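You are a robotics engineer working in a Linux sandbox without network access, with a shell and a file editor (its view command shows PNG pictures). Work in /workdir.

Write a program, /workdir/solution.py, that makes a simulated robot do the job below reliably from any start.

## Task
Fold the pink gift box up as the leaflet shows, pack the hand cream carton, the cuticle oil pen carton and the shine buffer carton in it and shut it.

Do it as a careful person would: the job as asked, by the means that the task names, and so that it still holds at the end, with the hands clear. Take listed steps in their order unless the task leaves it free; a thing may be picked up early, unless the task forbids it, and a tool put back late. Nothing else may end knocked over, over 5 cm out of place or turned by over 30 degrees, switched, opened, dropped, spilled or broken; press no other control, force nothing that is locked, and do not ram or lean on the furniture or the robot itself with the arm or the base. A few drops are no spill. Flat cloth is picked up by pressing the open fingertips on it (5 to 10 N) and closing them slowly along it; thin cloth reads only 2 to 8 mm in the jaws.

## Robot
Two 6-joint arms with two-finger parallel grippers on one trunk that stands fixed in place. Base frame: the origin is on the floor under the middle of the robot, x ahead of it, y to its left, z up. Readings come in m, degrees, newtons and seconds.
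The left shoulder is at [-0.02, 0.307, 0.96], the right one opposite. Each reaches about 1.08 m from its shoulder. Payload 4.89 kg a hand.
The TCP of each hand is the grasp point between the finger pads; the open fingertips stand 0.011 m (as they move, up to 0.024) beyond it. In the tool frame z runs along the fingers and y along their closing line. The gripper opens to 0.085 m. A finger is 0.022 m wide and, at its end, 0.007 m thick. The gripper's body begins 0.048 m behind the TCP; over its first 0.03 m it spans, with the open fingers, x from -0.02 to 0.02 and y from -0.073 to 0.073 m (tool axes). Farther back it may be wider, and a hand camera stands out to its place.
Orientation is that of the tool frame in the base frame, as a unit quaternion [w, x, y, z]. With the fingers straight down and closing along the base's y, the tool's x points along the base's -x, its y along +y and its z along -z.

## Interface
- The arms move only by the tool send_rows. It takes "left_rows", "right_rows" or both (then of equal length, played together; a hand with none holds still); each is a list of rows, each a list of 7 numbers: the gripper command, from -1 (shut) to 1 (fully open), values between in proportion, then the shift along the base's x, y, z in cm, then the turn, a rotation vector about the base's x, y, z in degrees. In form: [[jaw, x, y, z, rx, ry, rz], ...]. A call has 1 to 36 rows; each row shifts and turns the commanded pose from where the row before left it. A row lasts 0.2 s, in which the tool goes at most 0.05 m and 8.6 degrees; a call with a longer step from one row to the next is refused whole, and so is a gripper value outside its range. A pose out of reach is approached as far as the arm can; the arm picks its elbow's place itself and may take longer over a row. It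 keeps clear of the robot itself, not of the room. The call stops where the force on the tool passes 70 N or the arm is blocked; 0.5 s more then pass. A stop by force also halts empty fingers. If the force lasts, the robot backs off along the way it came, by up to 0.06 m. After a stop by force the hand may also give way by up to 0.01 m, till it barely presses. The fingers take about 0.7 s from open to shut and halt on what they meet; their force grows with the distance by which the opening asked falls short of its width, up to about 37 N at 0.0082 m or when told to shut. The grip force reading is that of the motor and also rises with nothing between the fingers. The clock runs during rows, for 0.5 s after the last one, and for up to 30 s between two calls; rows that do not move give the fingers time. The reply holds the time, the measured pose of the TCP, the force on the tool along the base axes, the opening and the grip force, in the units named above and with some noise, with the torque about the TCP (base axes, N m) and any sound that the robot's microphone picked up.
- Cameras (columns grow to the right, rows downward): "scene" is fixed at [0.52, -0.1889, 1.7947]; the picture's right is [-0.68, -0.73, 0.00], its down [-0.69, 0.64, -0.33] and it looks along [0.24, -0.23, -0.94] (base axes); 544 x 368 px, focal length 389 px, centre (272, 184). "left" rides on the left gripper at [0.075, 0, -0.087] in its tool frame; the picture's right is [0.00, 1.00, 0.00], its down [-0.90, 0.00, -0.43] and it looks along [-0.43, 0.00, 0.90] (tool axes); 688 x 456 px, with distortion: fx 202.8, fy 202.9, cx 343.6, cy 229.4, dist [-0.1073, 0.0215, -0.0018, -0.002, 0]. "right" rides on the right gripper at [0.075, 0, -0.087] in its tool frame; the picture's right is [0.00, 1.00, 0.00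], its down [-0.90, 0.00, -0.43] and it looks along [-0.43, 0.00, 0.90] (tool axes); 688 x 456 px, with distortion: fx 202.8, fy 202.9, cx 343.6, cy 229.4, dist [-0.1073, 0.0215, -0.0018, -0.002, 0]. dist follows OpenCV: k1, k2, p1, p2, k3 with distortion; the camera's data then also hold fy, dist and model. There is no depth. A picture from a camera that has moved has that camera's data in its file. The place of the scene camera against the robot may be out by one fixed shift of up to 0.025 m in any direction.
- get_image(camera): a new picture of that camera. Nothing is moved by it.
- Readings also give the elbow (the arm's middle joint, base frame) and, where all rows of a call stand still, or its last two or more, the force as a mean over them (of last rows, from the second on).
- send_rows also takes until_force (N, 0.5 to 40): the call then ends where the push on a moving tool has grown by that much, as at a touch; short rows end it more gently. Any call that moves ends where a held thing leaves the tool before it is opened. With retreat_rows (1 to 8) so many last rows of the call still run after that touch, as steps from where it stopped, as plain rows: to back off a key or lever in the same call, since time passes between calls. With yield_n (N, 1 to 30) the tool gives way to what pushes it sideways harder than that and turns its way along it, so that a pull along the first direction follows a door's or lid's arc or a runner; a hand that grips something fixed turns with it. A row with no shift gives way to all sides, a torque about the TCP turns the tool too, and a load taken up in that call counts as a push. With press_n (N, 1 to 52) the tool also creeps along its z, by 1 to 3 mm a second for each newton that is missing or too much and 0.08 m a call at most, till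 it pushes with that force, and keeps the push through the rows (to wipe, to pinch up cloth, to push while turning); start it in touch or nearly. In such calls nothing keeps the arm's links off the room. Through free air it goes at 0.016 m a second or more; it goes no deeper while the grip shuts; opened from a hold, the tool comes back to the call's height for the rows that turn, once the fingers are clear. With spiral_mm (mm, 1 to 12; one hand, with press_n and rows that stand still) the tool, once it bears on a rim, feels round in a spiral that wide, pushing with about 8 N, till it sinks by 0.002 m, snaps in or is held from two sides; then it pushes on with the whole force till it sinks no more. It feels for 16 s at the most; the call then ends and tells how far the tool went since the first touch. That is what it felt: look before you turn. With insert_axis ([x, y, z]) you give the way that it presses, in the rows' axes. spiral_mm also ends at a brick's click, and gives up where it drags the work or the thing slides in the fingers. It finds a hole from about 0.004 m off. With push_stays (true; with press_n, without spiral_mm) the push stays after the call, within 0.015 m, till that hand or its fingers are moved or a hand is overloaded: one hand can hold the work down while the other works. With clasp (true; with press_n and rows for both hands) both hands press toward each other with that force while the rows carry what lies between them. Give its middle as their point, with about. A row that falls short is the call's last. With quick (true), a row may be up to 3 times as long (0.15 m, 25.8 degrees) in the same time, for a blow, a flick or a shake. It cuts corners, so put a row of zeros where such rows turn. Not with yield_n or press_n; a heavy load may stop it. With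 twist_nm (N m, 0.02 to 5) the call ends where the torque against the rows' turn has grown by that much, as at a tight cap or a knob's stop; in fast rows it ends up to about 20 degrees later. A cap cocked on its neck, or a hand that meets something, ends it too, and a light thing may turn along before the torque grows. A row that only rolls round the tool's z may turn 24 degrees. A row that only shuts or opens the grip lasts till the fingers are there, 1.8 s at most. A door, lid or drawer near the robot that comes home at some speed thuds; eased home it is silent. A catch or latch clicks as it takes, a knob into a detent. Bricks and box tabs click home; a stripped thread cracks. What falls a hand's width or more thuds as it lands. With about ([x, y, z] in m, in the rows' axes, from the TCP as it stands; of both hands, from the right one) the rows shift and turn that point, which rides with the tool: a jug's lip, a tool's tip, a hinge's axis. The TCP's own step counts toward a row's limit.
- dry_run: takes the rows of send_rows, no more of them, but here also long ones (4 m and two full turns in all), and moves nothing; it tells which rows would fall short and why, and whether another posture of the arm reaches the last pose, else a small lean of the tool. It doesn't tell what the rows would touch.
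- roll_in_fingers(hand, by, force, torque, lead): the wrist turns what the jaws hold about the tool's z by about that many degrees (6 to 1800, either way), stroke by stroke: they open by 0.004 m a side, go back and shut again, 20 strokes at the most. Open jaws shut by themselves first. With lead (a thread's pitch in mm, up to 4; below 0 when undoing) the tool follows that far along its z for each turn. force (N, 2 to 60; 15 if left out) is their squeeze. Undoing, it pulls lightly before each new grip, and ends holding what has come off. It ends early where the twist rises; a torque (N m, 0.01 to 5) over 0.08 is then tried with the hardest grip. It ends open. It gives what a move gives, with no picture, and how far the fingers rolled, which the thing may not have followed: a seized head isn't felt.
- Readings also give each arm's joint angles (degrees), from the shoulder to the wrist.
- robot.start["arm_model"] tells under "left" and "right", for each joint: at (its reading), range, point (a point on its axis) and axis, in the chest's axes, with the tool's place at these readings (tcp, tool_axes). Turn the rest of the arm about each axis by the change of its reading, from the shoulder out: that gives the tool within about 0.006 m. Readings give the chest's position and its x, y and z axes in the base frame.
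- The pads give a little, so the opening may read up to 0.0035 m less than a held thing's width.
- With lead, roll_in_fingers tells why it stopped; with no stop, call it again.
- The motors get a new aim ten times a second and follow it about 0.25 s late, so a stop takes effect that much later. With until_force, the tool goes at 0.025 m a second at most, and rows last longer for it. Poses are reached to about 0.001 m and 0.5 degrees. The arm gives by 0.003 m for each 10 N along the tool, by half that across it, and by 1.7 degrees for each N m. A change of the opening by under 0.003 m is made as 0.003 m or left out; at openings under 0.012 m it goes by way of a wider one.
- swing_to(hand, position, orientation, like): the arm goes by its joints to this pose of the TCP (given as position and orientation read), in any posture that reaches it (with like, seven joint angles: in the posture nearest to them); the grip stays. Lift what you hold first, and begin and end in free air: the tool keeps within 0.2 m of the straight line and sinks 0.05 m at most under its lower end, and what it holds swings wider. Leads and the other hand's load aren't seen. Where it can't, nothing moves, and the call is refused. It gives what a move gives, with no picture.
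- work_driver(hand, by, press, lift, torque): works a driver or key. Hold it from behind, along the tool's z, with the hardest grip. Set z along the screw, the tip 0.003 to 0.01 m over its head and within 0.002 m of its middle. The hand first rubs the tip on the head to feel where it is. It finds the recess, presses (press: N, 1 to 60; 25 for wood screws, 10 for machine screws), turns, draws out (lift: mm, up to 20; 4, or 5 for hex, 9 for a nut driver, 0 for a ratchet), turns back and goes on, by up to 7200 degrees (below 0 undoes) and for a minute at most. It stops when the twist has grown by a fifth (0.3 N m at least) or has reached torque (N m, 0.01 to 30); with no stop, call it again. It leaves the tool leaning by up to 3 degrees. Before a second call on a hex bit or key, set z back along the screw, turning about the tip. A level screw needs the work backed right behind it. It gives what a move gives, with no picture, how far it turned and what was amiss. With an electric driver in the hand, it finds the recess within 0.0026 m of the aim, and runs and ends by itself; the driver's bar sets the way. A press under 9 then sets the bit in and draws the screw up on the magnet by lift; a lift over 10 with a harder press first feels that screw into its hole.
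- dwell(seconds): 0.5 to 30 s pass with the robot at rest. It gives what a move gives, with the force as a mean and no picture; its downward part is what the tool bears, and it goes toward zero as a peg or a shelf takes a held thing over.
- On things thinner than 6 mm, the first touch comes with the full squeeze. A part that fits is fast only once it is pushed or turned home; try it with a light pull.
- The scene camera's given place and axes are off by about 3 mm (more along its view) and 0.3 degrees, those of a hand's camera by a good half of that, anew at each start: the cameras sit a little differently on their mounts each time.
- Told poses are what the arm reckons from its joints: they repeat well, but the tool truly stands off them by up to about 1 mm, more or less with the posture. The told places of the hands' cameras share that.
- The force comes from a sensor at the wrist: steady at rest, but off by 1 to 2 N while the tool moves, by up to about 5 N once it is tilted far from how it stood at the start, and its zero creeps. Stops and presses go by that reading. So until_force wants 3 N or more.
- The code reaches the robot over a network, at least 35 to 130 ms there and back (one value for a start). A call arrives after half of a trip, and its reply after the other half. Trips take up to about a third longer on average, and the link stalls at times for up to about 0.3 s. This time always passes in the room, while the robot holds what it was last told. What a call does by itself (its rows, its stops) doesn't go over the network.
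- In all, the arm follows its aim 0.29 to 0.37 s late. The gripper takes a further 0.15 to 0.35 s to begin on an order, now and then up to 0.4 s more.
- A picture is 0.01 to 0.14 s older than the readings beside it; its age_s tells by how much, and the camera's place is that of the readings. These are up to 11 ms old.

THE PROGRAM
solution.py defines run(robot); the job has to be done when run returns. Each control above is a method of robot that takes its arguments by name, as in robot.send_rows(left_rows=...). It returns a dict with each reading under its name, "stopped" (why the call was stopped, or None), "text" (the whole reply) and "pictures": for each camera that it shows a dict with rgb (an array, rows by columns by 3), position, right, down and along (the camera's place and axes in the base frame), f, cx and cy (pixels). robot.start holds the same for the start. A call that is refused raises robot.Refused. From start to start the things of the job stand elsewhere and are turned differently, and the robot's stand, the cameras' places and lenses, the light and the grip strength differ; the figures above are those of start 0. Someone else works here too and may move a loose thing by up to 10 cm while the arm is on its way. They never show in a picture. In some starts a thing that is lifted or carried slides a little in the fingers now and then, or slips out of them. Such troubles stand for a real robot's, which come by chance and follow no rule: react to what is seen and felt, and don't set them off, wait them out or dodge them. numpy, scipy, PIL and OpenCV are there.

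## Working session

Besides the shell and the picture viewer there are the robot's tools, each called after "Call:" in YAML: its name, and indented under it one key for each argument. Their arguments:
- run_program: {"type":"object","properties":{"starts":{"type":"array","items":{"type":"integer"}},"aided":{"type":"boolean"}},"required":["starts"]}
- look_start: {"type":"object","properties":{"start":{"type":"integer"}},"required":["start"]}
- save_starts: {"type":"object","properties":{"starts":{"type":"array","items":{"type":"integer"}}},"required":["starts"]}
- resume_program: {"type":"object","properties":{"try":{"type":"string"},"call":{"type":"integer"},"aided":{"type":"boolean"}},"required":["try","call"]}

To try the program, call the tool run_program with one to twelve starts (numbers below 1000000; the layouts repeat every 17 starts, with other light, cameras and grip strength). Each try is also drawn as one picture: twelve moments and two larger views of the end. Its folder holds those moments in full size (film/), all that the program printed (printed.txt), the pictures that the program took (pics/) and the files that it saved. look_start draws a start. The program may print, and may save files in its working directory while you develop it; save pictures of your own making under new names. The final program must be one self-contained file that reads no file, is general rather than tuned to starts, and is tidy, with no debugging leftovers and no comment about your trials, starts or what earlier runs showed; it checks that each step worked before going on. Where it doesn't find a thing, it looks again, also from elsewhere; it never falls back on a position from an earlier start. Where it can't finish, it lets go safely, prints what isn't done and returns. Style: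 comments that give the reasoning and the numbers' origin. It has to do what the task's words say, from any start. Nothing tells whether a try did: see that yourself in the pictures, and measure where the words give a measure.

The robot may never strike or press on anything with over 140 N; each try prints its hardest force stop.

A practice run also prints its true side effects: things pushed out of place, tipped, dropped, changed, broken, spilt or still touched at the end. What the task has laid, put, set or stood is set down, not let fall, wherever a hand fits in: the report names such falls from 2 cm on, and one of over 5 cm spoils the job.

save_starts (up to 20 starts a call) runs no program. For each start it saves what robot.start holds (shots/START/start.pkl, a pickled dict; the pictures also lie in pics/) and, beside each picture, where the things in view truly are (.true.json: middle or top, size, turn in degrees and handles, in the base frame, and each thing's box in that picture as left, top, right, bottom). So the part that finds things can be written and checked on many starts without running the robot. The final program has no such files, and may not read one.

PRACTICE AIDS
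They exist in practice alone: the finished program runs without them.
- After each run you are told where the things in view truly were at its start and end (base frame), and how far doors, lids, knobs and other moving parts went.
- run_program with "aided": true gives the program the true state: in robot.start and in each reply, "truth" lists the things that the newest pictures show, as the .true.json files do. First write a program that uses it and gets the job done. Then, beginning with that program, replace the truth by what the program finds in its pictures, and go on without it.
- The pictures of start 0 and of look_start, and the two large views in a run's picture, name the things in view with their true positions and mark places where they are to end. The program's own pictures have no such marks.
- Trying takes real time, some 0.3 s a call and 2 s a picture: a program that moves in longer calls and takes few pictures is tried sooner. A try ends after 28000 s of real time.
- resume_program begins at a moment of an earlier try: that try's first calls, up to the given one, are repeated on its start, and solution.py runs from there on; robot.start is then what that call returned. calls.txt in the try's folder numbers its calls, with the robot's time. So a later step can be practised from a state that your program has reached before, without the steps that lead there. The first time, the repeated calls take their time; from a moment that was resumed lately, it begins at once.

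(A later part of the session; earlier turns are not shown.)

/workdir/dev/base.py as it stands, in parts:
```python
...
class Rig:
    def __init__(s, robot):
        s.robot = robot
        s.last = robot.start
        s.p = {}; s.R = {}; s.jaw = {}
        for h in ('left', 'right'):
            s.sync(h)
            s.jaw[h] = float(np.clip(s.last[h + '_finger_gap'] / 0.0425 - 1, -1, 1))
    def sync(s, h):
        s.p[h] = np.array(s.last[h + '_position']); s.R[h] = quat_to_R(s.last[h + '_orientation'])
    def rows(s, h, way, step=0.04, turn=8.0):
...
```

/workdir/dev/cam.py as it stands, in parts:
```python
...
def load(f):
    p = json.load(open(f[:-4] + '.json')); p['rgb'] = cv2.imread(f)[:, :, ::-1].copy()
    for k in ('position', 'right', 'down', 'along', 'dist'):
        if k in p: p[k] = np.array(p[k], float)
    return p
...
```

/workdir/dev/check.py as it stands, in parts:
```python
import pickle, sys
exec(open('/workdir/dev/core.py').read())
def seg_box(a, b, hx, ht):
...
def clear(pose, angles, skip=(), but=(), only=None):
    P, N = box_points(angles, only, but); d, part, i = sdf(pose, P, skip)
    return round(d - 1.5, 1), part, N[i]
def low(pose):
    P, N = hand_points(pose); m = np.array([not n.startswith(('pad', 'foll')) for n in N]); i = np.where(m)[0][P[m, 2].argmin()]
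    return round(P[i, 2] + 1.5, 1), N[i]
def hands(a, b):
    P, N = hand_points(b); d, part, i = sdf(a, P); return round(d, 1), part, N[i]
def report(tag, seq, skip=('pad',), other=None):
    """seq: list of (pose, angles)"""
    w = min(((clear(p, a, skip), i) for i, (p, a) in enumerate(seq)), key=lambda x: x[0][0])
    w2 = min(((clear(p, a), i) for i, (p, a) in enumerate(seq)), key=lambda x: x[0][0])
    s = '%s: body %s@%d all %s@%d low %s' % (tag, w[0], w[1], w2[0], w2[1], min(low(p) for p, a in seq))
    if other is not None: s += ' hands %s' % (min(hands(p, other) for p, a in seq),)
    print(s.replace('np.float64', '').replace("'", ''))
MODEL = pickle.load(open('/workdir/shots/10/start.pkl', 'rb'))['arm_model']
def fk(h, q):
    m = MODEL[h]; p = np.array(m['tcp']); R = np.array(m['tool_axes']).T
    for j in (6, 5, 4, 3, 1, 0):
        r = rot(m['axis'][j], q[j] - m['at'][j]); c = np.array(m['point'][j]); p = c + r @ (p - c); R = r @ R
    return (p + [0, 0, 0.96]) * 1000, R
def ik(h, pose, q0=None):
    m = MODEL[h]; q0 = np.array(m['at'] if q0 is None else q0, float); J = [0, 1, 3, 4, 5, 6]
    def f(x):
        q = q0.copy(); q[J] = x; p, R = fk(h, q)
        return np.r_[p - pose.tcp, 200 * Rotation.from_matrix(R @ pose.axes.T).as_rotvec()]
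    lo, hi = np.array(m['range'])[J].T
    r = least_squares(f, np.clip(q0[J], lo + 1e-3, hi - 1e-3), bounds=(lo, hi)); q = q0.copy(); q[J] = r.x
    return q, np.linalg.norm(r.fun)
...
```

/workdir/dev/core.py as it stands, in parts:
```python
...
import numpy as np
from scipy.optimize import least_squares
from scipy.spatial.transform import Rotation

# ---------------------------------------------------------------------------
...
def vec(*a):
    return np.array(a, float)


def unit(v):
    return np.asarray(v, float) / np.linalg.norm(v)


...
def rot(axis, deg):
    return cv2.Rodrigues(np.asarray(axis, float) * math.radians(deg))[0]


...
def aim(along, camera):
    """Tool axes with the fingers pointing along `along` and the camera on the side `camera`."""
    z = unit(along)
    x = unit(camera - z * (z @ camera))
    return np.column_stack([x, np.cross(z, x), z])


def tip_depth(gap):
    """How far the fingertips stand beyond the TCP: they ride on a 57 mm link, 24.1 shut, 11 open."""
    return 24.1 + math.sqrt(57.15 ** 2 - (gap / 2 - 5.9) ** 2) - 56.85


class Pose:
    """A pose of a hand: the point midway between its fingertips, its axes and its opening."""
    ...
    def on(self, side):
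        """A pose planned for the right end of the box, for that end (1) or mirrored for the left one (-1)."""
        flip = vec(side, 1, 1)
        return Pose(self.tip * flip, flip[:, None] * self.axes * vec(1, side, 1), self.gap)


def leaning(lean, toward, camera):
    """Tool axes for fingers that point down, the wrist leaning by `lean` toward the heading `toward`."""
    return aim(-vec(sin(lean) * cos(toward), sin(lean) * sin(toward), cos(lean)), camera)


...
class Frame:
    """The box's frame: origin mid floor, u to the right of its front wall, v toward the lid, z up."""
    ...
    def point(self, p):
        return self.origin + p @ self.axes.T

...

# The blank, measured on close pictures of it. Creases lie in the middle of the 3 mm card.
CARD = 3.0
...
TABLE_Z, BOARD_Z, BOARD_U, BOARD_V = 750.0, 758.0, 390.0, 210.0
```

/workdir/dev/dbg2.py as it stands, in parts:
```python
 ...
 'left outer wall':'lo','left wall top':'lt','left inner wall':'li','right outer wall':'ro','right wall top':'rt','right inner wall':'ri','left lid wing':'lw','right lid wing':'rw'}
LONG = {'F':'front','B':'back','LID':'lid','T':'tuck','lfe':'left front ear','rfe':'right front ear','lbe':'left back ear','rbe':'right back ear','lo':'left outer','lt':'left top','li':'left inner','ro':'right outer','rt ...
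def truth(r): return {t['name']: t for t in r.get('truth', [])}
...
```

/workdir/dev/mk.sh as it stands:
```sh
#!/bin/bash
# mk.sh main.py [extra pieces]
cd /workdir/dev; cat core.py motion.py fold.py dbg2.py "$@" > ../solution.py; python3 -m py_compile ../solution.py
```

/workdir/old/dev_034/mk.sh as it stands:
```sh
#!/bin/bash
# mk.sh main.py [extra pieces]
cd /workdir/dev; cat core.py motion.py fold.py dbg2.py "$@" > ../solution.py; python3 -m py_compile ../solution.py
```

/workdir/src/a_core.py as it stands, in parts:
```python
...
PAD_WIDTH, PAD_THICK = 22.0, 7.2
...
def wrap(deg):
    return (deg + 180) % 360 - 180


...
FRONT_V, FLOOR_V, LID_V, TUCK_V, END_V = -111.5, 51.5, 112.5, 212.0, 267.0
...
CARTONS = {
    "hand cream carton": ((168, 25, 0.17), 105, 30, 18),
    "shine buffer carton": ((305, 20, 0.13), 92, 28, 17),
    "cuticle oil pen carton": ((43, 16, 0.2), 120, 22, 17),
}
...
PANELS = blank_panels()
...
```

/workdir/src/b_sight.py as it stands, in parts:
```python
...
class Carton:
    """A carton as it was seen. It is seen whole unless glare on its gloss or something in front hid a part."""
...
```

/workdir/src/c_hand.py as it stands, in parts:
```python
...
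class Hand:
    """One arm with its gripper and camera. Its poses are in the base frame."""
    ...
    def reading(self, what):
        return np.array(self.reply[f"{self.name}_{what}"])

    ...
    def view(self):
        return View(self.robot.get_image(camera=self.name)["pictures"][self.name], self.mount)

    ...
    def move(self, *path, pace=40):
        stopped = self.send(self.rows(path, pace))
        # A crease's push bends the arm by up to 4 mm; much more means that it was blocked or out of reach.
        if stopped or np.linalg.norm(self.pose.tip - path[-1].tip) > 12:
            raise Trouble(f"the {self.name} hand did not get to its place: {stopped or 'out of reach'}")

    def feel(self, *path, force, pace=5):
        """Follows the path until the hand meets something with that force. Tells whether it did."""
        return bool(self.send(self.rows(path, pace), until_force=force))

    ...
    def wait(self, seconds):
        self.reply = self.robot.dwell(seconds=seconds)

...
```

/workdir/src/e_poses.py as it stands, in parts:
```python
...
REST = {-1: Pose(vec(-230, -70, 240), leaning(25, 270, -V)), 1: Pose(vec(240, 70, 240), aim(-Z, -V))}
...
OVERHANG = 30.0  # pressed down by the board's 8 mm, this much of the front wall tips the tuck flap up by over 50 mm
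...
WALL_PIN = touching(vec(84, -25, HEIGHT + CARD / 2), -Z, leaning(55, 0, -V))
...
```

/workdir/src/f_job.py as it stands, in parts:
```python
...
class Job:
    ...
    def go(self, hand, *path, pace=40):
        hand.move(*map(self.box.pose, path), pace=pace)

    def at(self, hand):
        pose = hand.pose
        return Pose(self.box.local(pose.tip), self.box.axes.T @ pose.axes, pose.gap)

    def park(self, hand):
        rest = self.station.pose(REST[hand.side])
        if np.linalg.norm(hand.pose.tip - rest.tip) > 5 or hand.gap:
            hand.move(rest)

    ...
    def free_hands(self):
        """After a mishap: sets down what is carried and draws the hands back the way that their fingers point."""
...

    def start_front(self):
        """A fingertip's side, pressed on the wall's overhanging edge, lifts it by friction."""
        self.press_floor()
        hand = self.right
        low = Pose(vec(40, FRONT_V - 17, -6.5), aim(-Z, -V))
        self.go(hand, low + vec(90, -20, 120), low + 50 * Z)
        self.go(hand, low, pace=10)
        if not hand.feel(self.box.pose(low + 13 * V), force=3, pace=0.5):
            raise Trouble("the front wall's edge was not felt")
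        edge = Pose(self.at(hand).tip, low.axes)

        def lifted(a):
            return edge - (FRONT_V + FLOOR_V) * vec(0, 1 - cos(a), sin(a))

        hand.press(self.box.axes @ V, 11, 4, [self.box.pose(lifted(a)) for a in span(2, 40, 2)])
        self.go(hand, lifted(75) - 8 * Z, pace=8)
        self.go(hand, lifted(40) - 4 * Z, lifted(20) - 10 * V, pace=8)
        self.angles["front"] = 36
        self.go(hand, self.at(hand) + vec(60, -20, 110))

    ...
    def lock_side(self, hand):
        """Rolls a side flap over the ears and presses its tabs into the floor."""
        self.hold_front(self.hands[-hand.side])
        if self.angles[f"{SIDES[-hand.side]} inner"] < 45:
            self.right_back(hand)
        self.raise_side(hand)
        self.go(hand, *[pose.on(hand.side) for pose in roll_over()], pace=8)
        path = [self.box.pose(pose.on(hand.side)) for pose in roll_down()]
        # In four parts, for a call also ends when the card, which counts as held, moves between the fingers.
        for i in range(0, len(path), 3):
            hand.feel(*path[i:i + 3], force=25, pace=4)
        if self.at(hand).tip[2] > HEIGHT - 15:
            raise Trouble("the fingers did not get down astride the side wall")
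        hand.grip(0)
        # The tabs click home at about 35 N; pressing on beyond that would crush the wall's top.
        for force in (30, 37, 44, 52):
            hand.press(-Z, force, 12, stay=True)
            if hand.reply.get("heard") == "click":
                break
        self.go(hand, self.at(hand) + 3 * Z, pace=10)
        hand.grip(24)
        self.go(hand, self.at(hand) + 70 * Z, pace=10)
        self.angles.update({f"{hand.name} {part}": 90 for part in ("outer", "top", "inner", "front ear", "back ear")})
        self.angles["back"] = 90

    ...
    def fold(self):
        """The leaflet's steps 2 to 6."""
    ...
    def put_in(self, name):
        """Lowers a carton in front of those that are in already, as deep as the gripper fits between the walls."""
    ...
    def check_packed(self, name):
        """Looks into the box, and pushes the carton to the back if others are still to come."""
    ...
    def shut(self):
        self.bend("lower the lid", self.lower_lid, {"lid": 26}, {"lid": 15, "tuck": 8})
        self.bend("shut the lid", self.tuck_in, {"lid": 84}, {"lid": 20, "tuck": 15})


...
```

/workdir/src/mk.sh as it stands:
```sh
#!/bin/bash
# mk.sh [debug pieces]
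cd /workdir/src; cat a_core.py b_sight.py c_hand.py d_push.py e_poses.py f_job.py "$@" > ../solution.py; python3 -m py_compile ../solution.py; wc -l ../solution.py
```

```bash
mkdir -p /workdir/dev2 && cd /workdir && python3 - <<'E'
s=open('dev/check.py').read()
s=s.replace("exec(open('/workdir/dev/core.py').read())","""from scipy.optimize import least_squares
import json, os
for _f in 'a_core b_sight c_hand d_push e_poses f_job'.split(): exec(compile(open('/workdir/src/%s.py' % _f).read(), _f, 'exec'))""")
s=s.replace("rot(m['axis'][j], ","rot(unit(vec(*m['axis'][j])), ")
open('dev2/check.py','w').write(s)
E
cat > dev2/mock.py <<'E'
exec(open('/workdir/dev2/check.py').read())
class Mock:
    class Refused(Exception): pass
    def __init__(s, start=10):
        s.start = {k: v for k, v in pickle.load(open('/workdir/shots/%d/start.pkl' % start, 'rb')).items() if k != 'pictures'}; s.start['stopped'] = None
        s.r = dict(s.start); s.q = {'left': None, 'right': None}; s.J = None; s.lim = 5; s.t = 0; s.seen = set(); s.grip = {'left': 0, 'right': 0}
    def local(s, p, R, gap):
        F = s.J.box; return Pose(F.local(p + R[:, 2] * tip_depth(gap)), F.axes.T @ R, gap)
    def get(s, h):
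        w, x, y, z = s.r[h + '_orientation']
        return np.array(s.r[h + '_position']) * 1000, Rotation.from_quat([x, y, z, w]).as_matrix(), s.r[h + '_finger_gap'] * 1000
    def dwell(s, seconds): s.t += seconds; return dict(s.r, stopped=None)
    def send_rows(s, left_rows=None, right_rows=None, **o):
        fr = sys._getframe(); pace = 0; where = []; stop = None
        while fr:
            if fr.f_code.co_name == 'move': pace = fr.f_locals['pace']
            if fr.f_code.co_filename == 'f_job' and fr.f_code.co_name not in ('go', 'achieve', 'bend', '<lambda>', 'fold', 'pack', 'step'): where.append('%s:%d' % (fr.f_code.co_name, fr.f_lineno))
            fr = fr.f_back
        for h, rows in (('left', left_rows), ('right', right_rows)):
            if not rows: continue
            if 'until_force' in o and 'start_front' in where[0]: rows = rows[:max(1, len(rows) // 2)]; stop = 'touch'
            s.t += 0.7 + 0.2 * len(rows)
            p, R, gap = s.get(h); other = s.local(*s.get('left' if h == 'right' else 'right')); w = (99,); hh = (99,); lo = (99,); e = 0; el = 180; w2 = 90; j6 = 0; jump = 0
            for r in rows:
                assert np.linalg.norm(r[1:4]) <= 5 and np.linalg.norm(r[4:]) <= 8.6 and -1 <= r[0] <= 1, (where, r)
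                n = 1 + int(np.linalg.norm(r[1:4]) * 10 / 8)
                for k in range(n):
                    p = p + np.array(r[1:4]) * 10 / n; R = Rotation.from_rotvec(np.radians(r[4:]) / n).as_matrix() @ R; gap = (r[0] + 1) * 42.5
                    P = s.local(p, R, gap)
                    if pace >= 20: w = min(w, clear(P, s.J.angles))
                hh = min(hh, hands(P, other)); lo = min(lo, low(P)); q0 = s.q[h]
                s.q[h], er = ik(h, Pose(p + R[:, 2] * tip_depth(gap), R, gap), s.q[h]); e = max(e, er); el = min(el, abs(s.q[h][3])); w2 = min(w2, abs(s.q[h][5])); j6 = max(j6, abs(s.q[h][6]))
            x, y, z, ww = Rotation.from_matrix(R).as_quat()
            s.r.update({h + '_position': p / 1000, h + '_orientation': [ww, x, y, z], h + '_finger_gap': gap / 1000, h + '_grasp_force': 10})
            msg = [('box', w)] * int(w[0] < s.lim) + [('hands', hh)] * int(hh[0] < 20) + [('low', lo)] * int(lo[0] < 6) + [('ik', round(e))] * int(e > 1) + [('elbow', round(el))] * int(el < 18) + [('wrist2', round(w2))] * int(w2 < 20) + [('j6', round(j6))] * int(j6 > 200)
            if msg: print(h[0].upper(), '<'.join(where), str(msg).replace('np.float64', '').replace("'", '').replace('(', '').replace(')', ''))
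        return dict(s.r, stopped=stop)
def job(x=735, y=-200, yaw=-90, start=10, **angles):
    m = Mock(start); J = Job(m); m.J = J; J.box = Frame(x, y, 759.5, yaw); J.station = Frame(x, y, 759.5, yaw)
    J.angles.update({k.replace('_', ' '): v for k, v in angles.items()})
    b = J.station.point(vec(100, BOARD_V + FRONT_V + OVERHANG, 0)); J.board = Frame(b[0], b[1], BOARD_Z, yaw)
    def look(unsure):
        for h in J.hands.values():
            if h.duty is None: J.park(h)
    J.look = look
    for h in J.hands.values(): h.view = lambda: None
    look({}); return J
E
cat > /tmp/m1.py <<'E'
exec(open('/workdir/dev2/mock.py').read())
x,y=map(float,sys.argv[1:3])
J=job(x,y); m=J.robot
for hand in J.hands.values():
    for pose in (Pose(vec(110, 30, 200), leaning(25, 0, -U)), None, Pose(vec(110, 30, 200), aim(-Z, U))):
        hand.move(J.station.pose(pose.on(hand.side) if pose else REST[hand.side]))
    J.park(hand)
print('cal',m.t); J.fold(); print('fold',m.t); J.shut(); print('shut',m.t)
E
python3 -c "
import pickle;m=pickle.load(open('/workdir/shots/10/start.pkl','rb'))['arm_model'];print(m['left']['range'])"; (time python3 /tmp/m1.py 756 -190) > /tmp/o1 2>&1 & (python3 /tmp/m1.py 711 -150 > /tmp/o2 2>&1); wait; cat /tmp/o1 /tmp/o2
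```

```text
[[-170.0, 170.0], [-95.0, 112.0], [0.0, 0.0], [2.0, 164.0], [-66.0, 273.0], [-170.0, 170.0], [-175.0, 175.0]]
L  [elbow, 6]
cal 29.000000000000007
R park:32 [box, -1.0, pad1, right wing]
fold 505.39999999999964
shut 565.0999999999998

real	0m56.434s
user	0m56.134s
sys	0m0.063s
cal 29.000000000000007
R park:32 [box, -1.0, pad1, right wing]
fold 505.5999999999996
shut 565.2999999999997
```

```bash
cd /workdir && python3 - <<'E'
s=open('dev2/mock.py').read()
s=s.replace("            fr = fr.f_back","            if fr.f_code.co_name == 'achieve': where.append(fr.f_locals['what'])\n            fr = fr.f_back")
open('dev2/mock.py','w').write(s)
E
sed -i 's/Pose(vec(110, 30, 200), aim(-Z, U))/Pose(vec(160, -10, 180), aim(-Z, U))/' src/f_job.py /tmp/m1.py
cat > /tmp/m2.py <<'E'
exec(open('/workdir/dev2/mock.py').read())
x,y=map(float,sys.argv[1:3])
J=job(x,y); m=J.robot
for k in PANELS: J.angles[k]=90
J.angles.update(lid=-28,tuck=57); J.angles['left wing']=J.angles['right wing']=95
import itertools
cur={}
def spot_carton(name,views,board,z=0):
    fr=sys._getframe(1).f_code.co_name
    if fr=='pick': return cur['c']
    if fr=='put_in': return None
    v=min(-2, FLOOR_V - 7 - sum(w for n,w in J.packed.items() if n!=name) - CARTONS[name][2] / 2)
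    return Carton(name,J.box.point(vec(0,v,10)),CARTONS[name][1],-90)
Hand.holds=lambda s:True
J.find=lambda name:None
rng=np.random.default_rng(int(sys.argv[3]))
for side in (1,-1):
  J.packed={}
  for name in CARTONS:
    u,v,h=side*rng.uniform(355,600),rng.uniform(-40,280),rng.uniform(0,180)
    print('--',name,round(u),round(v),round(h))
    cur['c']=J.cartons[name]=Carton(name,J.box.point(vec(u,v,10)),CARTONS[name][1],h)
    try: J.put_in(name); J.check_packed(name)
    except Trouble as t: print(t); J.free_hands()
print(m.t)
E
(python3 /tmp/m1.py 756 -190; python3 /tmp/m2.py 711 -150 2) > /tmp/o1 2>&1 & (python3 /tmp/m2.py 756 -190 1 > /tmp/o2 2>&1); wait; cat /tmp/o1 /tmp/o2
```

```text
cal 29.000000000000007
R park:32<lock the right wall [box, -1.0, pad1, right wing]
fold 505.39999999999964
shut 565.0999999999998
-- hand cream carton 419 56 147
-- shine buffer carton 378 152 131
-- cuticle oil pen carton 401 -22 49
-- hand cream carton -516 140 27
-- shine buffer carton -461 174 76
-- cuticle oil pen carton -510 270 123
244.89999999999998
-- hand cream carton 480 264 26
-- shine buffer carton 587 60 76
-- cuticle oil pen carton 558 91 99
-- hand cream carton -362 201 97
-- shine buffer carton -436 212 55
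-- cuticle oil pen carton -466 3 73
251.1
```

```bash
cd /workdir && python3 - <<'E'
s=open('src/f_job.py').read()
s=s.replace("""        self.go(hand, self.at(hand) + 70 * Z, pace=10)
        self.angles.update({f"{hand.name} {part}": 90""","""        self.go(hand, self.at(hand) + 70 * Z, pace=10)
        self.go(hand, self.at(hand) + vec(hand.side * 70, -30, 30))
        self.angles.update({f"{hand.name} {part}": 90""")
open('src/f_job.py','w').write(s)
E
cat > dev2/dbg.py <<'E'


# ================= DEBUG =================
import time as _time, pickle as _pickle
SHORT = {'front wall':'F','back wall':'B','lid':'LID','tuck flap':'T','left front ear':'lfe','right front ear':'rfe','left back ear':'lbe','right back ear':'rbe',
 'left outer wall':'lo','left wall top':'lt','left inner wall':'li','right outer wall':'ro','right wall top':'rt','right inner wall':'ri','left lid wing':'lw','right lid wing':'rw'}
LONG = {'F':'front','B':'back','LID':'lid','T':'tuck','lfe':'left front ear','rfe':'right front ear','lbe':'left back ear','rbe':'right back ear','lo':'left outer','lt':'left top','li':'left inner','ro':'right outer','rt':'right top','ri':'right inner','lw':'left wing','rw':'right wing'}
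np.set_printoptions(suppress=True, precision=1, linewidth=200)
class Spy:
    def __init__(s, r):
        s.r = r; s.start = r.start; s.Refused = r.Refused; s.T = {t['name']: t for t in r.start.get('truth', [])}; s.n = 0; s.t = r.start['t']; s.npic = 0; s.fmax = 0
    def __getattr__(s, n):
        def call(**k):
            out = getattr(s.r, n)(**k); s.n += 1; s.t = out.get('t', s.t)
            s.T.update({t['name']: t for t in out.get('truth', [])})
            if n != 'get_image':
                if out.get('heard'): print('  heard', out['heard'], '#%d' % s.n)
                if out.get('stopped') and 'until_force' not in k: print('  stopped', out['stopped'], '#%d' % s.n)
            return out
        return call
_last = {}
def report(job, tag, unsure=()):
    R = job.robot; T = R.T; out = ['%s #%d t%d' % (tag, R.n, R.t)]
    b = T.get('pink gift box'); x, y, _ = job.box.origin
    out.append('(%.0f,%.0f,%.1f)' % (x, y, job.box.yaw))
    if b: out.append('err(%.0f,%.0f,%.1f)' % (x - 1000 * b['centre'][0], y - 1000 * b['centre'][1], wrap(job.box.yaw - b['yaw'])))
    for n, k in SHORT.items():
        t = T.get('pink gift box ' + n); e = job.angles[LONG[k]]
        if t:
            if abs(t['now'] - _last.get(k, 0)) > 2 or abs(e - _last.get(k + 'e', 0)) > 4: out.append('%s %.0f/%.0f' % (k, e, t['now'])); _last[k] = t['now']; _last[k + 'e'] = e
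        elif abs(e - _last.get(k, 0)) > 2: out.append('%s %.0f' % (k, e)); _last[k] = e
    print(*out)
    state = dict(box=job.box, station=job.station, board=job.board, angles=job.angles, mounts={s: h.mount for s, h in job.hands.items()}, scene_mount=job.scene_mount,
                 duty={s: h.duty and [n for n, g in globals().items() if g is h.duty] for s, h in job.hands.items()}, packed=job.packed)
    F = lambda f: f and [*map(float, f.origin), float(f.yaw)]
    with open('states.txt', 'a') as f: f.write(repr((R.n, tag, F(job.box), F(job.station), F(job.board), {k: round(float(v), 1) for k, v in job.angles.items()}, {s: [round(float(x), 3) for x in h.mount] for s, h in job.hands.items()}, [round(float(x), 3) for x in job.scene_mount], {k: float(v) for k, v in job.packed.items()})) + '\n')
_Job = Job
class Job(_Job):
    what = ''
    def achieve(self, what, *a, **k):
        self.what = what; return super().achieve(what, *a, **k)
    def look(self, unsure, *a, **k):
        super().look(unsure, *a, **k); report(self, self.what, unsure); self.what = '.'
    def calibrate(self, hand):
        super().calibrate(hand); print('mount', hand.name, hand.mount[:3], np.round(hand.mount[3:] * 10) )
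    def find(self, name):
        super().find(name); c = self.cartons[name]; t = self.robot.T.get(name)
        print('found', name[:5], self.station.local(c.middle)[:2].round(), 'misfit %.2f' % c.misfit, *(['err', (c.middle - 1000 * np.array(t['centre']))[:2].round()] if t else []))
    def put_in(self, name):
        super().put_in(name); print('put', name[:5], {k[:5]: round(float(v), 1) for k, v in self.packed.items()})
    def check_packed(self, name):
        super().check_packed(name); T = self.robot.T
        if 'pink gift box' in T:
            b = T['pink gift box']; F = Frame(b['centre'][0] * 1000, b['centre'][1] * 1000, 759.5, b['yaw'])
            for n in self.packed:
                if n in T: print('   ', n[:5], F.local(1000 * np.array(T[n]['centre'])), 'yaw %.0f' % wrap(T[n]['yaw'] - F.yaw), 'tilt', T[n].get('tilt'))
_run = run
def run(robot):
    _run(Spy(robot))
E
src/mk.sh ../dev2/dbg.py; cat shots/10/pics/000_scene.true.json | python3 -c "
import json,sys
d=json.load(sys.stdin)
for t in (d if isinstance(d,list) else d['things']): print(t) if 'gift box ' not in t['name'] else None" | cut -c1-300
```

```text
1417 ../solution.py
{'name': 'pink gift box', 'centre': [0.734, -0.215, 0.759], 'size': [0.176, 0.103, 0.003], 'yaw': -91.0, 'tilt': 0, 'foot_top_z': [0.758, 0.761], 'box': [219, 196, 295, 250]}
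{'name': 'hand cream carton', 'centre': [0.786, 0.14, 0.767], 'size': [0.105, 0.03, 0.018], 'yaw': 76.0, 'tilt': 0, 'foot_top_z': [0.758, 0.776], 'box': [110, 162, 151, 190]}
{'name': 'cuticle oil pen carton', 'centre': [0.742, -0.612, 0.766], 'size': [0.12, 0.022, 0.017], 'yaw': 35.0, 'tilt': 0, 'foot_top_z': [0.758, 0.775], 'box': [395, 228, 427, 276]}
{'name': 'shine buffer carton', 'centre': [0.876, -0.611, 0.766], 'size': [0.092, 0.028, 0.017], 'yaw': -82.0, 'tilt': 0, 'foot_top_z': [0.758, 0.775], 'box': [398, 194, 435, 208]}
```

Call:
run_program:
  starts: [10]
  aided: true

```text
start 10: the program ran to its end; ended at 323 s after 227 calls; force stops 0; side effects: none; picture: runs/035_start10/film.png
truly, at the start (base frame, m): pink gift box middle [0.734, -0.215, 0.759], turned -91.0 degrees; hand cream carton middle [0.786, 0.14, 0.767], turned 76.0 degrees; pink gift box inside top [0.738, -0.215, 0.761], turned -91.0 degrees; cuticle oil pen carton middle [0.742, -0.612, 0.766], turned 35.0 degrees; shine buffer carton middle [0.876, -0.611, 0.766], turned -82.0 degrees; pink gift box left front ear middle [0.655, -0.107, 0.759], turned to -0.0 degrees (shut 90.0, open 0.0); pink gift box left inner wall middle [0.737, -0.029, 0.759], turned to -0.0 degrees (shut 90.0, open 0.0); pink gift box left wall top middle [0.737, -0.062, 0.759], turned to -0.0 degrees (shut 90.0, open 0.0); pink gift box left outer wall middle [0.736, -0.096, 0.759], turned to 0.0 degrees (shut 90.0, open 0.0); pink gift box front wall middle [0.653, -0.214, 0.759], turned to 0.0 degrees (shut 90.0, open 0.0); pink gift box left back ear middle [0.816, -0.109, 0.759], turned to 0.0 degrees (shut 90.0, open 0.0); pink gift box right inner wall middle [0.732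, -0.401, 0.759], turned to -0.0 degrees (shut 90.0, open 0.0); pink gift box right front ear middle [0.652, -0.322, 0.759], turned to -0.0 degrees (shut 90.0, open 0.0); pink gift box right wall top middle [0.732, -0.368, 0.759], turned to -0.0 degrees (shut 90.0, open 0.0); pink gift box right outer wall middle [0.733, -0.334, 0.759], turned to 0.0 degrees (shut 90.0, open 0.0); pink gift box back wall middle [0.817, -0.216, 0.759], turned to -0.0 degrees (shut 90.0, open 0.0)
truly, at the end (base frame, m): pink gift box middle [0.731, -0.195, 0.759], turned -89.0 degrees; hand cream carton middle [0.73, 0.279, 0.759], turned 180.0 degrees; pink gift box inside top [0.735, -0.195, 0.761], turned -89.0 degrees; cuticle oil pen carton middle [0.742, -0.612, 0.766], turned 35.0 degrees; shine buffer carton middle [0.876, -0.611, 0.766], turned -82.0 degrees; pink gift box right inner wall middle [0.735, -0.381, 0.759], turned to -0.0 degrees (shut 90.0, open 0.0); pink gift box right wall top middle [0.734, -0.348, 0.759], turned to -0.0 degrees (shut 90.0, open 0.0); pink gift box right outer wall middle [0.733, -0.314, 0.759], turned to 0.0 degrees (shut 90.0, open 0.0); pink gift box right back ear middle [0.814, -0.301, 0.759], turned to -0.0 degrees (shut 90.0, open 0.0); pink gift box left inner wall middle [0.727, -0.009, 0.759], turned to 0.0 degrees (shut 90.0, open 0.0); pink gift box left wall top middle [0.728, -0.042, 0.759], turned to 0.0 degrees (shut 90.0, open 0.0); pink gift box right lid wing middle [0.895, -0.291, 0.76], turned to 0.0 degrees (shut 90.0, open 0.0); pink gift box right front ear middle [0.652, -0.304, 0.759], turned to 0.0 degrees (shut 90.0, open 0.0); pink gift box left front ear middle [0.648, -0.089, 0.759], turned to 0.0 degrees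 (shut 90.0, open 0.0); gift board middle [0.843, -0.248, 0.754], turned -90.0 degrees; pink gift box left outer wall middle [0.728, -0.076, 0.759], turned to -0.0 degrees (shut 90.0, open 0.0)
truly, parts that move: pink gift box left front ear turns from 90 (shut) to 0 (open) degrees: -0 at the start, -0 to -0 on the way, 0 at the end; pink gift box left inner wall turns from 90 (shut) to 0 (open) degrees: -0 at the start, -0 to -0 on the way, 0 at the end; pink gift box left wall top turns from 90 (shut) to 0 (open) degrees: -0 at the start, -0 to -0 on the way, 0 at the end; pink gift box left outer wall turns from 90 (shut) to 0 (open) degrees: 0 at the start, 0 to 0 on the way, -0 at the end; pink gift box front wall turns from 90 (shut) to 0 (open) degrees: 0 at the start, 0 to 0 on the way, -0 at the end; pink gift box left back ear turns from 90 (shut) to 0 (open) degrees: 0 at the start, 0 to 0 on the way, 0 at the end; pink gift box right inner wall turns from 90 (shut) to 0 (open) degrees: -0 at the start, -0 to -0 on the way, -0 at the end; pink gift box right front ear turns from 90 (shut) to 0 (open) degrees: -0 at the start, -0 to -0 on the way, 0 at the end
 #6 t5 (734,-215,-90.8) err(0,0,0.2)
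mount right [-0.9  1.5 -6.8] [-1. -2. -1.]
. #15 t20 (733,-214,-90.8) err(-1,1,0.2)
mount left [-1.   2.5 -0.9] [ 3.  2. -1.]
. #26 t39 (734,-215,-90.7) err(-0,0,0.3)
found hand  [-289.   72.] misfit 0.03 err [-2. -1.]
found shine [456. 162.] misfit 0.00 err [-1.  5.]
found cutic [464.  27.] misfit 0.01 err [-2. -2.]
found hand  [-422.   13.] misfit 0.01 err [-4. -7.]
move the cuticle oil pen carton aside #47 t70 (734,-215,-90.7) err(-0,0,0.3)
push the blank to the board's edge #56 t82 (734,-214,-90.1) err(-1,0,-0.1)
. #65 t95 (734,-212,-90.2) err(-0,1,-0.2)
. #74 t108 (733,-211,-90.2) err(-1,1,-0.2)
. #83 t120 (733,-210,-90.0) err(-1,1,-0.0)
. #92 t133 (733,-210,-89.9) err(-1,0,0.1)
. #101 t144 (733,-209,-89.8) err(-1,1,0.2)
. #110 t157 (733,-209,-89.5) err(-1,0,0.5)
. #119 t169 (733,-209,-89.4) err(-1,0,0.6)
. #128 t181 (733,-207,-88.9) err(-1,1,0.1)
. #137 t193 (733,-206,-88.6) err(-1,1,0.4)
. #146 t205 (733,-206,-88.4) err(-1,-0,-0.4)
. #155 t218 (733,-205,-88.4) err(-1,0,-0.4)
. #164 t231 (733,-204,-88.5) err(-0,0,0.5)
. #173 t244 (733,-203,-88.5) err(-0,-0,0.5)
. #182 t258 (732,-202,-88.5) err(-1,0,0.5)
. #191 t271 (732,-200,-88.6) err(-0,0,0.4)
. #200 t284 (731,-199,-88.7) err(-1,0,0.3)
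. #209 t297 (731,-198,-88.7) err(-1,0,0.3)
. #218 t309 (730,-195,-88.7) err(-1,1,0.3)
. #227 t322 (730,-194,-88.7) err(-1,1,0.3)
Stopped: could not push the blank to the board's edge. Not done: lay the blank ready, fold the box, pack the cartons, shut the lid.
```

```bash
cd /workdir/runs/035_start10 && ls . | head -20; sed -n 46,68p calls.txt | cut -c1-260; tail -2 states.txt | cut -c1-400
```

```text
calls.txt
film
film.png
pics
printed.txt
solution.py
states.txt
46 70.2 s get_image
47 70.3 s get_image
48 73.5 s send_rows
49 73.5 s get_image
50 76.1 s send_rows
51 78.5 s send_rows
52 79.4 s send_rows
53 80.5 s send_rows
54 82.6 s send_rows
55 82.6 s get_image
56 82.7 s get_image
57 85.8 s send_rows
58 85.9 s get_image
59 88.5 s send_rows
60 91.7 s send_rows
61 92.6 s send_rows
62 93.7 s send_rows
63 95.4 s send_rows
64 95.5 s get_image
65 95.6 s get_image
66 98.7 s send_rows
67 98.8 s get_image
68 101.4 s send_rows
(218, '.', [730.3275988496225, -195.47119598740034, 759.5, -88.67734924143217], [712.7234114722467, -150.15176515793195, 759.5, -89.93239119395356], [841.3382990775189, -247.43859040896413, 758.0, -89.93239119395356], {'floor': 0.0, 'front': 0.0, 'back': 0.0, 'lid': 0.0, 'tuck': 0.0, 'right front ear': 0.0, 'right back ear': 0.0, 'right outer': 0.0, 'right top': 0.0, 'right inner': 0.0, 'right win
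(227, '.', [730.4296273241835, -194.31502087120074, 759.5, -88.74325098715704], [712.7234114722467, -150.15176515793195, 759.5, -89.93239119395356], [841.3382990775189, -247.43859040896413, 758.0, -89.93239119395356], {'floor': 0.0, 'front': 0.0, 'back': 0.0, 'lid': 0.0, 'tuck': 0.0, 'right front ear': 0.0, 'right back ear': 0.0, 'right outer': 0.0, 'right top': 0.0, 'right inner': 0.0, 'right win
```

View /workdir/runs/035_start10/film.png

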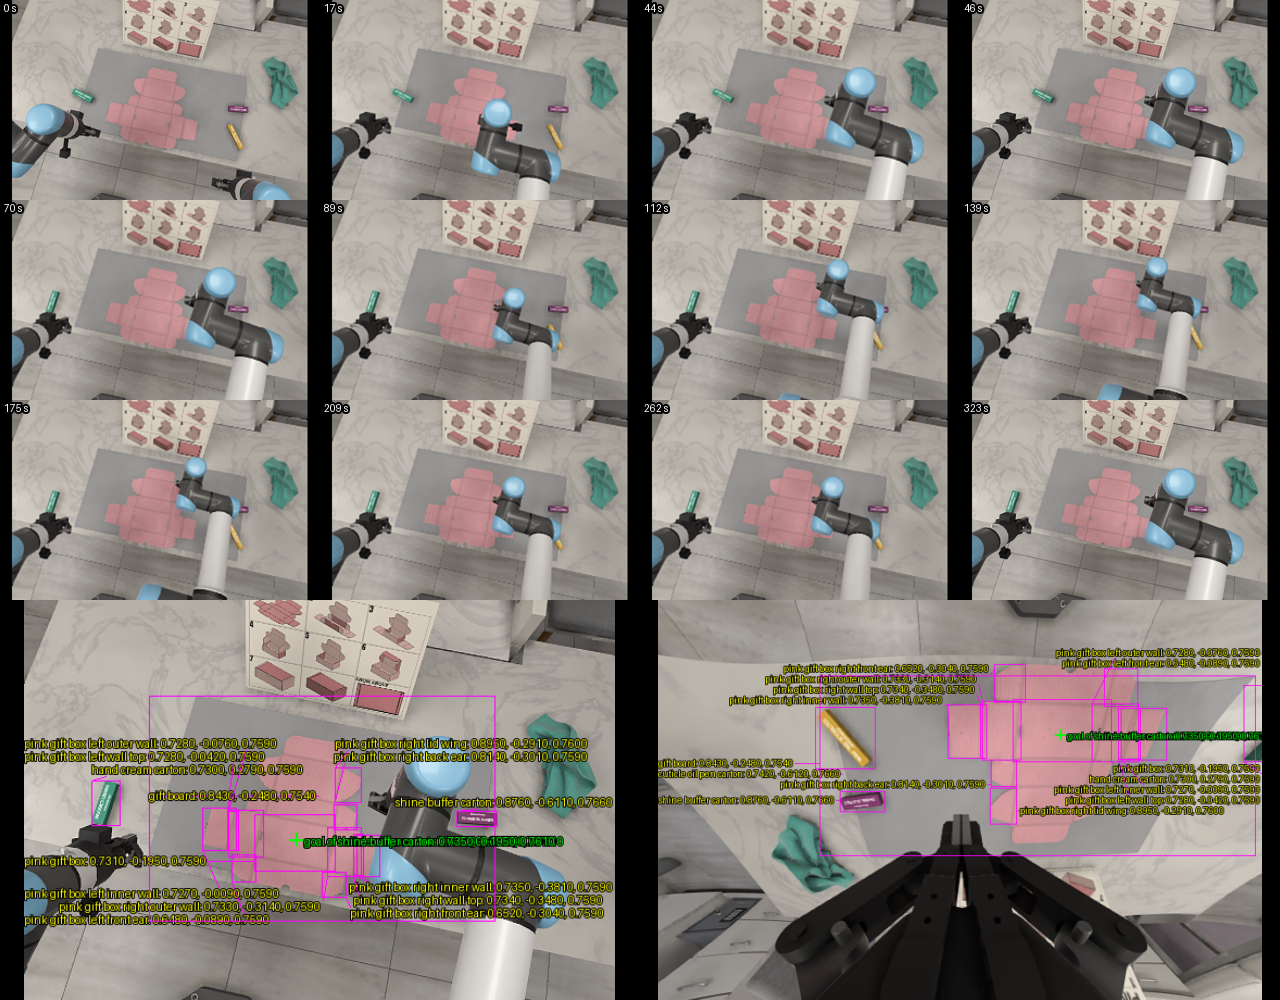

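```bash
cd /workdir && grep -n -i "push\|drag\|pull" dev/x*.py dev/fold.py | grep -v "push_stays\|pull_lid\|push_lid" | cut -c1-220 | head -30; ls dev; grep -n -i -A8 "def run" runs/026*/solution.py | head -60
```

```text
dev/x5.py:6:    def trial(name, axes, edge, push, force, depth, path, top=None, waits=0):
dev/x5.py:8:            top = J.find_board(R, touching(edge + 10 * push + 1.5 * Z, -Z, axes)); f0 = R.reading('force')[2]
dev/x5.py:11:        low = Pose(vec(*(edge - 11 * push)[:2], top.tip[2] - depth), axes)
dev/x5.py:13:        R.feel(J.box.axes @ (12 * push), force=3, pace=0.4); e = J.at(R).tip
dev/x5.py:15:        R.press(J.box.axes @ push, force, [J.box.pose(p) for p in P], pace=30, rest=4, stay=True)
dev/x5.py:21:        J.go(R, J.at(R) + -20 * push + 3 * Z, pace=10); J.go(R, low + 25 * Z)
base.py
cam.py
check.py
core.py
dbg.py
dbg2.py
e1.py
e10.py
e11.py
e2.py
e3.py
e4.py
e5.py
e6.py
e7.py
e8.py
e9.py
fold.py
m1.py
mk.sh
mock.py
mont.py
motion.py
pack.py
sight.py
x1.py
x2.py
x3.py
x4.py
x5.py
x6.py
x7.py
x8.py
x9.py
471:def run(robot):
472-    J = Job(robot); g = J.rig; L, R = J.left, J.right
473-    L.grip(0); R.grip(0)
474-    J.box = true_frame(robot.start)
475-    J.go(L, J.rest(L)); J.go(R, J.rest(R))
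476-    P = Pose(vec(190, 62, -0.7), aim(-Z, U))
477-    for h in (L, R): J.go(h, P.on(h.side) + 40 * Z); J.go(h, P.on(h.side), pace=10)
478-    rows = [h.rows([J.box.pose(P.on(h.side)) + vec(-24.5 + h.side * 3, 0, 0)], 0.8) for h in (L, R)]
479-    n = max(map(len, rows)); rows = [list((np.r_[-1, np.sum(r, 0)[1:] / n]).tolist() for _ in range(n)) for r in rows]
```

```bash
cd /workdir && cat > dev2/res.py <<'E'

def restore(robot):
    R = Spy(robot); R.n = STATE[0]; job = Job(R)
    _, _, box, station, board, job.angles, mounts, sm, job.packed = STATE[:9]
    job.box, job.station, job.board = Frame(*box), Frame(*station), Frame(*board); job.scene_mount = np.array(sm)
    for s, h in job.hands.items():
        h.mount = np.array(mounts[s])
        if len(STATE) > 9 and STATE[9][s]: h.duty = globals()[STATE[9][s]]; h.duty = h.duty.on(s) if h.duty is WALL_PIN else h.duty
    return job
def show(job, hand, tag=''):
    b = job.robot.T.get('pink gift box')
    print(tag, hand.name[0], job.at(hand).tip, 'F', job.box.axes.T @ hand.reading('force'), 'gap %.1f' % (1000 * hand.reading('finger_gap')), b and (b['centre'], b['yaw'], b['tilt']), hand.reply.get('stopped') or '')
def finish(job, stages):
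    try:
        for s in stages: getattr(job, s)()
        print('done')
    except Trouble as t:
        job.free_hands(); print('Stopped', t)
E
cat > dev2/mkres.sh <<'E'
#!/bin/bash
# mkres.sh RUN CALL piece
cd /workdir; (echo -n "STATE = "; grep "^($2," runs/$1*/states.txt | tail -1) > /tmp/state.py; src/mk.sh ../dev2/dbg.py /tmp/state.py ../dev2/res.py $3
E
chmod +x dev2/mkres.sh
python3 - <<'E'
s=open('/workdir/dev2/dbg.py').read()
a=s.index("    state = dict(box="); b=s.index("    F = lambda f:")
s=s[:a]+"    duty = {s: h.duty and next((n for n in ('LEVER', 'FLOOR_PIN', 'FLAP_PIN', 'FRONT_GRIP') if globals().get(n) is h.duty), 'WALL_PIN') for s, h in job.hands.items()}\n"+s[b:]
s=s.replace("for k, v in job.packed.items()})) + '\\n')","for k, v in job.packed.items()}, duty)) + '\\n')")
open('/workdir/dev2/dbg.py','w').write(s)
E
cat > /tmp/x.py <<'E'
def run(robot):
    J = restore(robot); R = J.right
    def trial(tag, point, normal, axes, pace, touch):
        corner = axes @ (np.sign(np.round(normal @ axes, 3)) * vec(PAD_WIDTH / 2, PAD_THICK, 0))
        p = Pose(vec(*point, -1.0) - corner, axes); before = p - 10 * normal
        J.go(R, before + 35 * Z); R.feel(J.box.pose(before + 2 * Z), force=5); show(J, R, tag + ' low')
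        if touch:
            R.feel(J.box.pose(before - 4 * Z), force=3, pace=0.5); show(J, R, 'touch'); R.wait(0.5); show(J, R, 'rest')
            p.tip[2] = before.tip[2] = J.at(R).tip[2] + touch
        J.go(R, before); R.view(); show(J, R, 'before')
        J.go(R, p + 3 * normal, pace=pace); R.view(); show(J, R, '3')
        J.go(R, p + 12 * normal, pace=pace); R.view(); show(J, R, '12')
        J.go(R, J.at(R) - 4 * normal + 8 * Z, J.at(R) + 60 * Z); J.look({})
    trial('back fast', (132, 80), -U, aim(-Z, -V), 10, 0)
    trial('back slow', (132, 80), -U, aim(-Z, -V), 2, 0)
    trial('back touch', (132, 80), -U, aim(-Z, -V), 10, 1.0)
    trial('side fast', (132, 80), -U, aim(-Z, U), 10, 0)
E
dev2/mkres.sh 035 47 /tmp/x.py
```

```text
1452 ../solution.py
```

Call:
resume_program:
  try: "035_start10"
  call: 47
  aided: true

```text
start 10: the program ran to its end; ended at 124 s after 50 calls; force stops 0; side effects: none; picture: runs/036_start10/film.png
truly, at the start (base frame, m): pink gift box middle [0.734, -0.215, 0.759], turned -91.0 degrees; hand cream carton middle [0.786, 0.14, 0.767], turned 76.0 degrees; pink gift box inside top [0.738, -0.215, 0.761], turned -91.0 degrees; cuticle oil pen carton middle [0.742, -0.612, 0.766], turned 35.0 degrees; shine buffer carton middle [0.876, -0.611, 0.766], turned -82.0 degrees; pink gift box left front ear middle [0.655, -0.107, 0.759], turned to -0.0 degrees (shut 90.0, open 0.0); pink gift box left inner wall middle [0.737, -0.029, 0.759], turned to -0.0 degrees (shut 90.0, open 0.0); pink gift box left wall top middle [0.737, -0.062, 0.759], turned to -0.0 degrees (shut 90.0, open 0.0); pink gift box left outer wall middle [0.736, -0.096, 0.759], turned to 0.0 degrees (shut 90.0, open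 0.0); pink gift box front wall middle [0.653, -0.214, 0.759], turned to 0.0 degrees (shut 90.0, open 0.0); pink gift box left back ear middle [0.816, -0.109, 0.759], turned to 0.0 degrees (shut 90.0, open 0.0); pink gift box right inner wall middle [0.732, -0.401, 0.759], turned to -0.0 degrees (shut 90.0, open 0.0); pink gift box right front ear middle [0.652, -0.322, 0.759], turned to -0.0 degrees (shut 90.0, open 0.0); pink gift box right wall top middle [0.732, -0.368, 0.759], turned to -0.0 degrees (shut 90.0, open 0.0); pink gift box right outer wall middle [0.733, -0.334, 0.759], turned to 0.0 degrees (shut 90.0, open 0.0); pink gift box back wall middle [0.817, -0.216, 0.759], turned to -0.0 degrees (shut 90.0, open 0.0)
truly, at the end (base frame, m): pink gift box middle [0.734, -0.202, 0.759], turned -90.0 degrees; hand cream carton middle [0.73, 0.279, 0.759], turned 180.0 degrees; pink gift box inside top [0.738, -0.202, 0.761], turned -90.0 degrees; cuticle oil pen carton middle [0.742, -0.612, 0.766], turned 35.0 degrees; shine buffer carton middle [0.876, -0.611, 0.766], turned -82.0 degrees; pink gift box right inner wall middle [0.736, -0.387, 0.76], turned to 0.0 degrees (shut 90.0, open 0.0); pink gift box right wall top middle [0.735, -0.355, 0.759], turned to 0.0 degrees (shut 90.0, open 0.0); pink gift box right outer wall middle [0.735, -0.321, 0.759], turned to 0.0 degrees (shut 90.0, open 0.0); pink gift box right back ear middle [0.815, -0.308, 0.759], turned to 0.0 degrees (shut 90.0, open 0.0); pink gift box left inner wall middle [0.733, -0.016, 0.76], turned to 0.0 degrees (shut 90.0, open 0.0); pink gift box right lid wing middle [0.897, -0.3, 0.759], turned to 0.0 degrees (shut 90.0, open 0.0); pink gift box right front ear middle [0.654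, -0.31, 0.759], turned to 0.0 degrees (shut 90.0, open 0.0); pink gift box left wall top middle [0.733, -0.049, 0.759], turned to 0.0 degrees (shut 90.0, open 0.0); gift board middle [0.843, -0.248, 0.754], turned -90.0 degrees; pink gift box left front ear middle [0.653, -0.095, 0.759], turned to 0.0 degrees (shut 90.0, open 0.0); pink gift box left outer wall middle [0.733, -0.083, 0.759], turned to -0.0 degrees (shut 90.0, open 0.0)
truly, parts that move: pink gift box left front ear turns from 90 (shut) to 0 (open) degrees: -0 at the start, -0 to -0 on the way, 0 at the end; pink gift box left inner wall turns from 90 (shut) to 0 (open) degrees: -0 at the start, -0 to -0 on the way, 0 at the end; pink gift box left wall top turns from 90 (shut) to 0 (open) degrees: -0 at the start, -0 to -0 on the way, 0 at the end; pink gift box left outer wall turns from 90 (shut) to 0 (open) degrees: 0 at the start, 0 to 0 on the way, -0 at the end; pink gift box front wall turns from 90 (shut) to 0 (open) degrees: 0 at the start, 0 to 0 on the way, 0 at the end; pink gift box left back ear turns from 90 (shut) to 0 (open) degrees: 0 at the start, 0 to 0 on the way, 0 at the end; pink gift box right inner wall turns from 90 (shut) to 0 (open) degrees: -0 at the start, -0 to -0 on the way, 0 at the end; pink gift box right front ear turns from 90 (shut) to 0 (open) degrees: -0 at the start, -0 to -0 on the way, 0 at the end
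back fast low r [149.2  80.3   0.7] F [0.2 1.1 0. ] gap 0.0 ([0.734, -0.215, 0.759], -91.0, 0) 
before r [149.1  80.6  -1.5] F [ 0.1  0.9 -0.1] gap 0.0 ([0.734, -0.215, 0.759], -91.0, 0) 
3 r [137.1  79.8   0.3] F [2.  0.2 1.5] gap 0.0 ([0.734, -0.215, 0.759], -91.0, 0) 
12 r [127.9  80.3   0.7] F [3.6 0.  5.7] gap 0.0 ([0.734, -0.215, 0.759], -91.0, 0) 
 #59 t80 (734,-214,-90.7) err(0,1,0.3)
back slow low r [149.6  80.3   1.2] F [-0.2 -0.2  0.9] gap 0.0 ([0.734, -0.215, 0.759], -91.0, 0) 
before r [148.3  80.1  -1.5] F [ 0.1  0.2 -0.6] gap 0.0 ([0.734, -0.215, 0.759], -91.0, 0) 
3 r [136.1  80.2  -0.2] F [0.9 0.2 1.7] gap 0.0 ([0.734, -0.214, 0.759], -91.0, 0) 
12 r [128.5  79.7   0.7] F [2.1 1.1 3.9] gap 0.0 ([0.734, -0.213, 0.759], -91.0, 0) 
. #71 t94 (734,-213,-90.4) err(-0,0,0.6)
back touch low r [148.6  79.7   1.1] F [-0.1  0.6 -0.4] gap 0.0 ([0.734, -0.213, 0.759], -91.0, 0) 
touch r [148.8  79.8  -2.1] F [0.2 0.6 0.1] gap 0.0 ([0.734, -0.213, 0.759], -91.0, 0) stopped in row 12 (right hand): the force on the tool changed by as much as was asked; the commanded pose now lies on the row's line, as far along as the tool got
rest r [148.9  79.8  -2.1] F [ 0.1 -0.1 -0.3] gap 0.0 ([0.734, -0.213, 0.76], -91.0, 0) 
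before r [149.7  79.8  -1.4] F [ 0.2 -0.8  0. ] gap 0.0 ([0.734, -0.213, 0.76], -91.0, 0) 
3 r [137.1  80.1   0.3] F [1.9 0.5 3. ] gap 0.0 ([0.734, -0.213, 0.759], -90.0, 0) 
12 r [127.5  80.5   0.5] F [ 3.8 -0.2  5.7] gap 0.0 ([0.734, -0.213, 0.759], -90.0, 0) 
. #85 t109 (734,-212,-90.4) err(-0,1,-0.4)
side fast low r [152.8  80.3   0.8] F [-0.4  0.4  0.5] gap 0.0 ([0.734, -0.213, 0.76], -90.0, 0) 
before r [152.7  80.3  -1.2] F [-0.1 -0.2  0.1] gap 0.0 ([0.734, -0.213, 0.76], -90.0, 0) 
3 r [140.6  79.5  -1.2] F [ 0.5  0.8 -0.9] gap 0.0 ([0.734, -0.21, 0.759], -90.0, 0) 
12 r [131.5  80.   -0.2] F [0.6 0.3 0. ] gap 0.0 ([0.734, -0.202, 0.759], -90.0, 0) 
. #97 t123 (734,-201,-89.4) err(-0,1,0.6)
```

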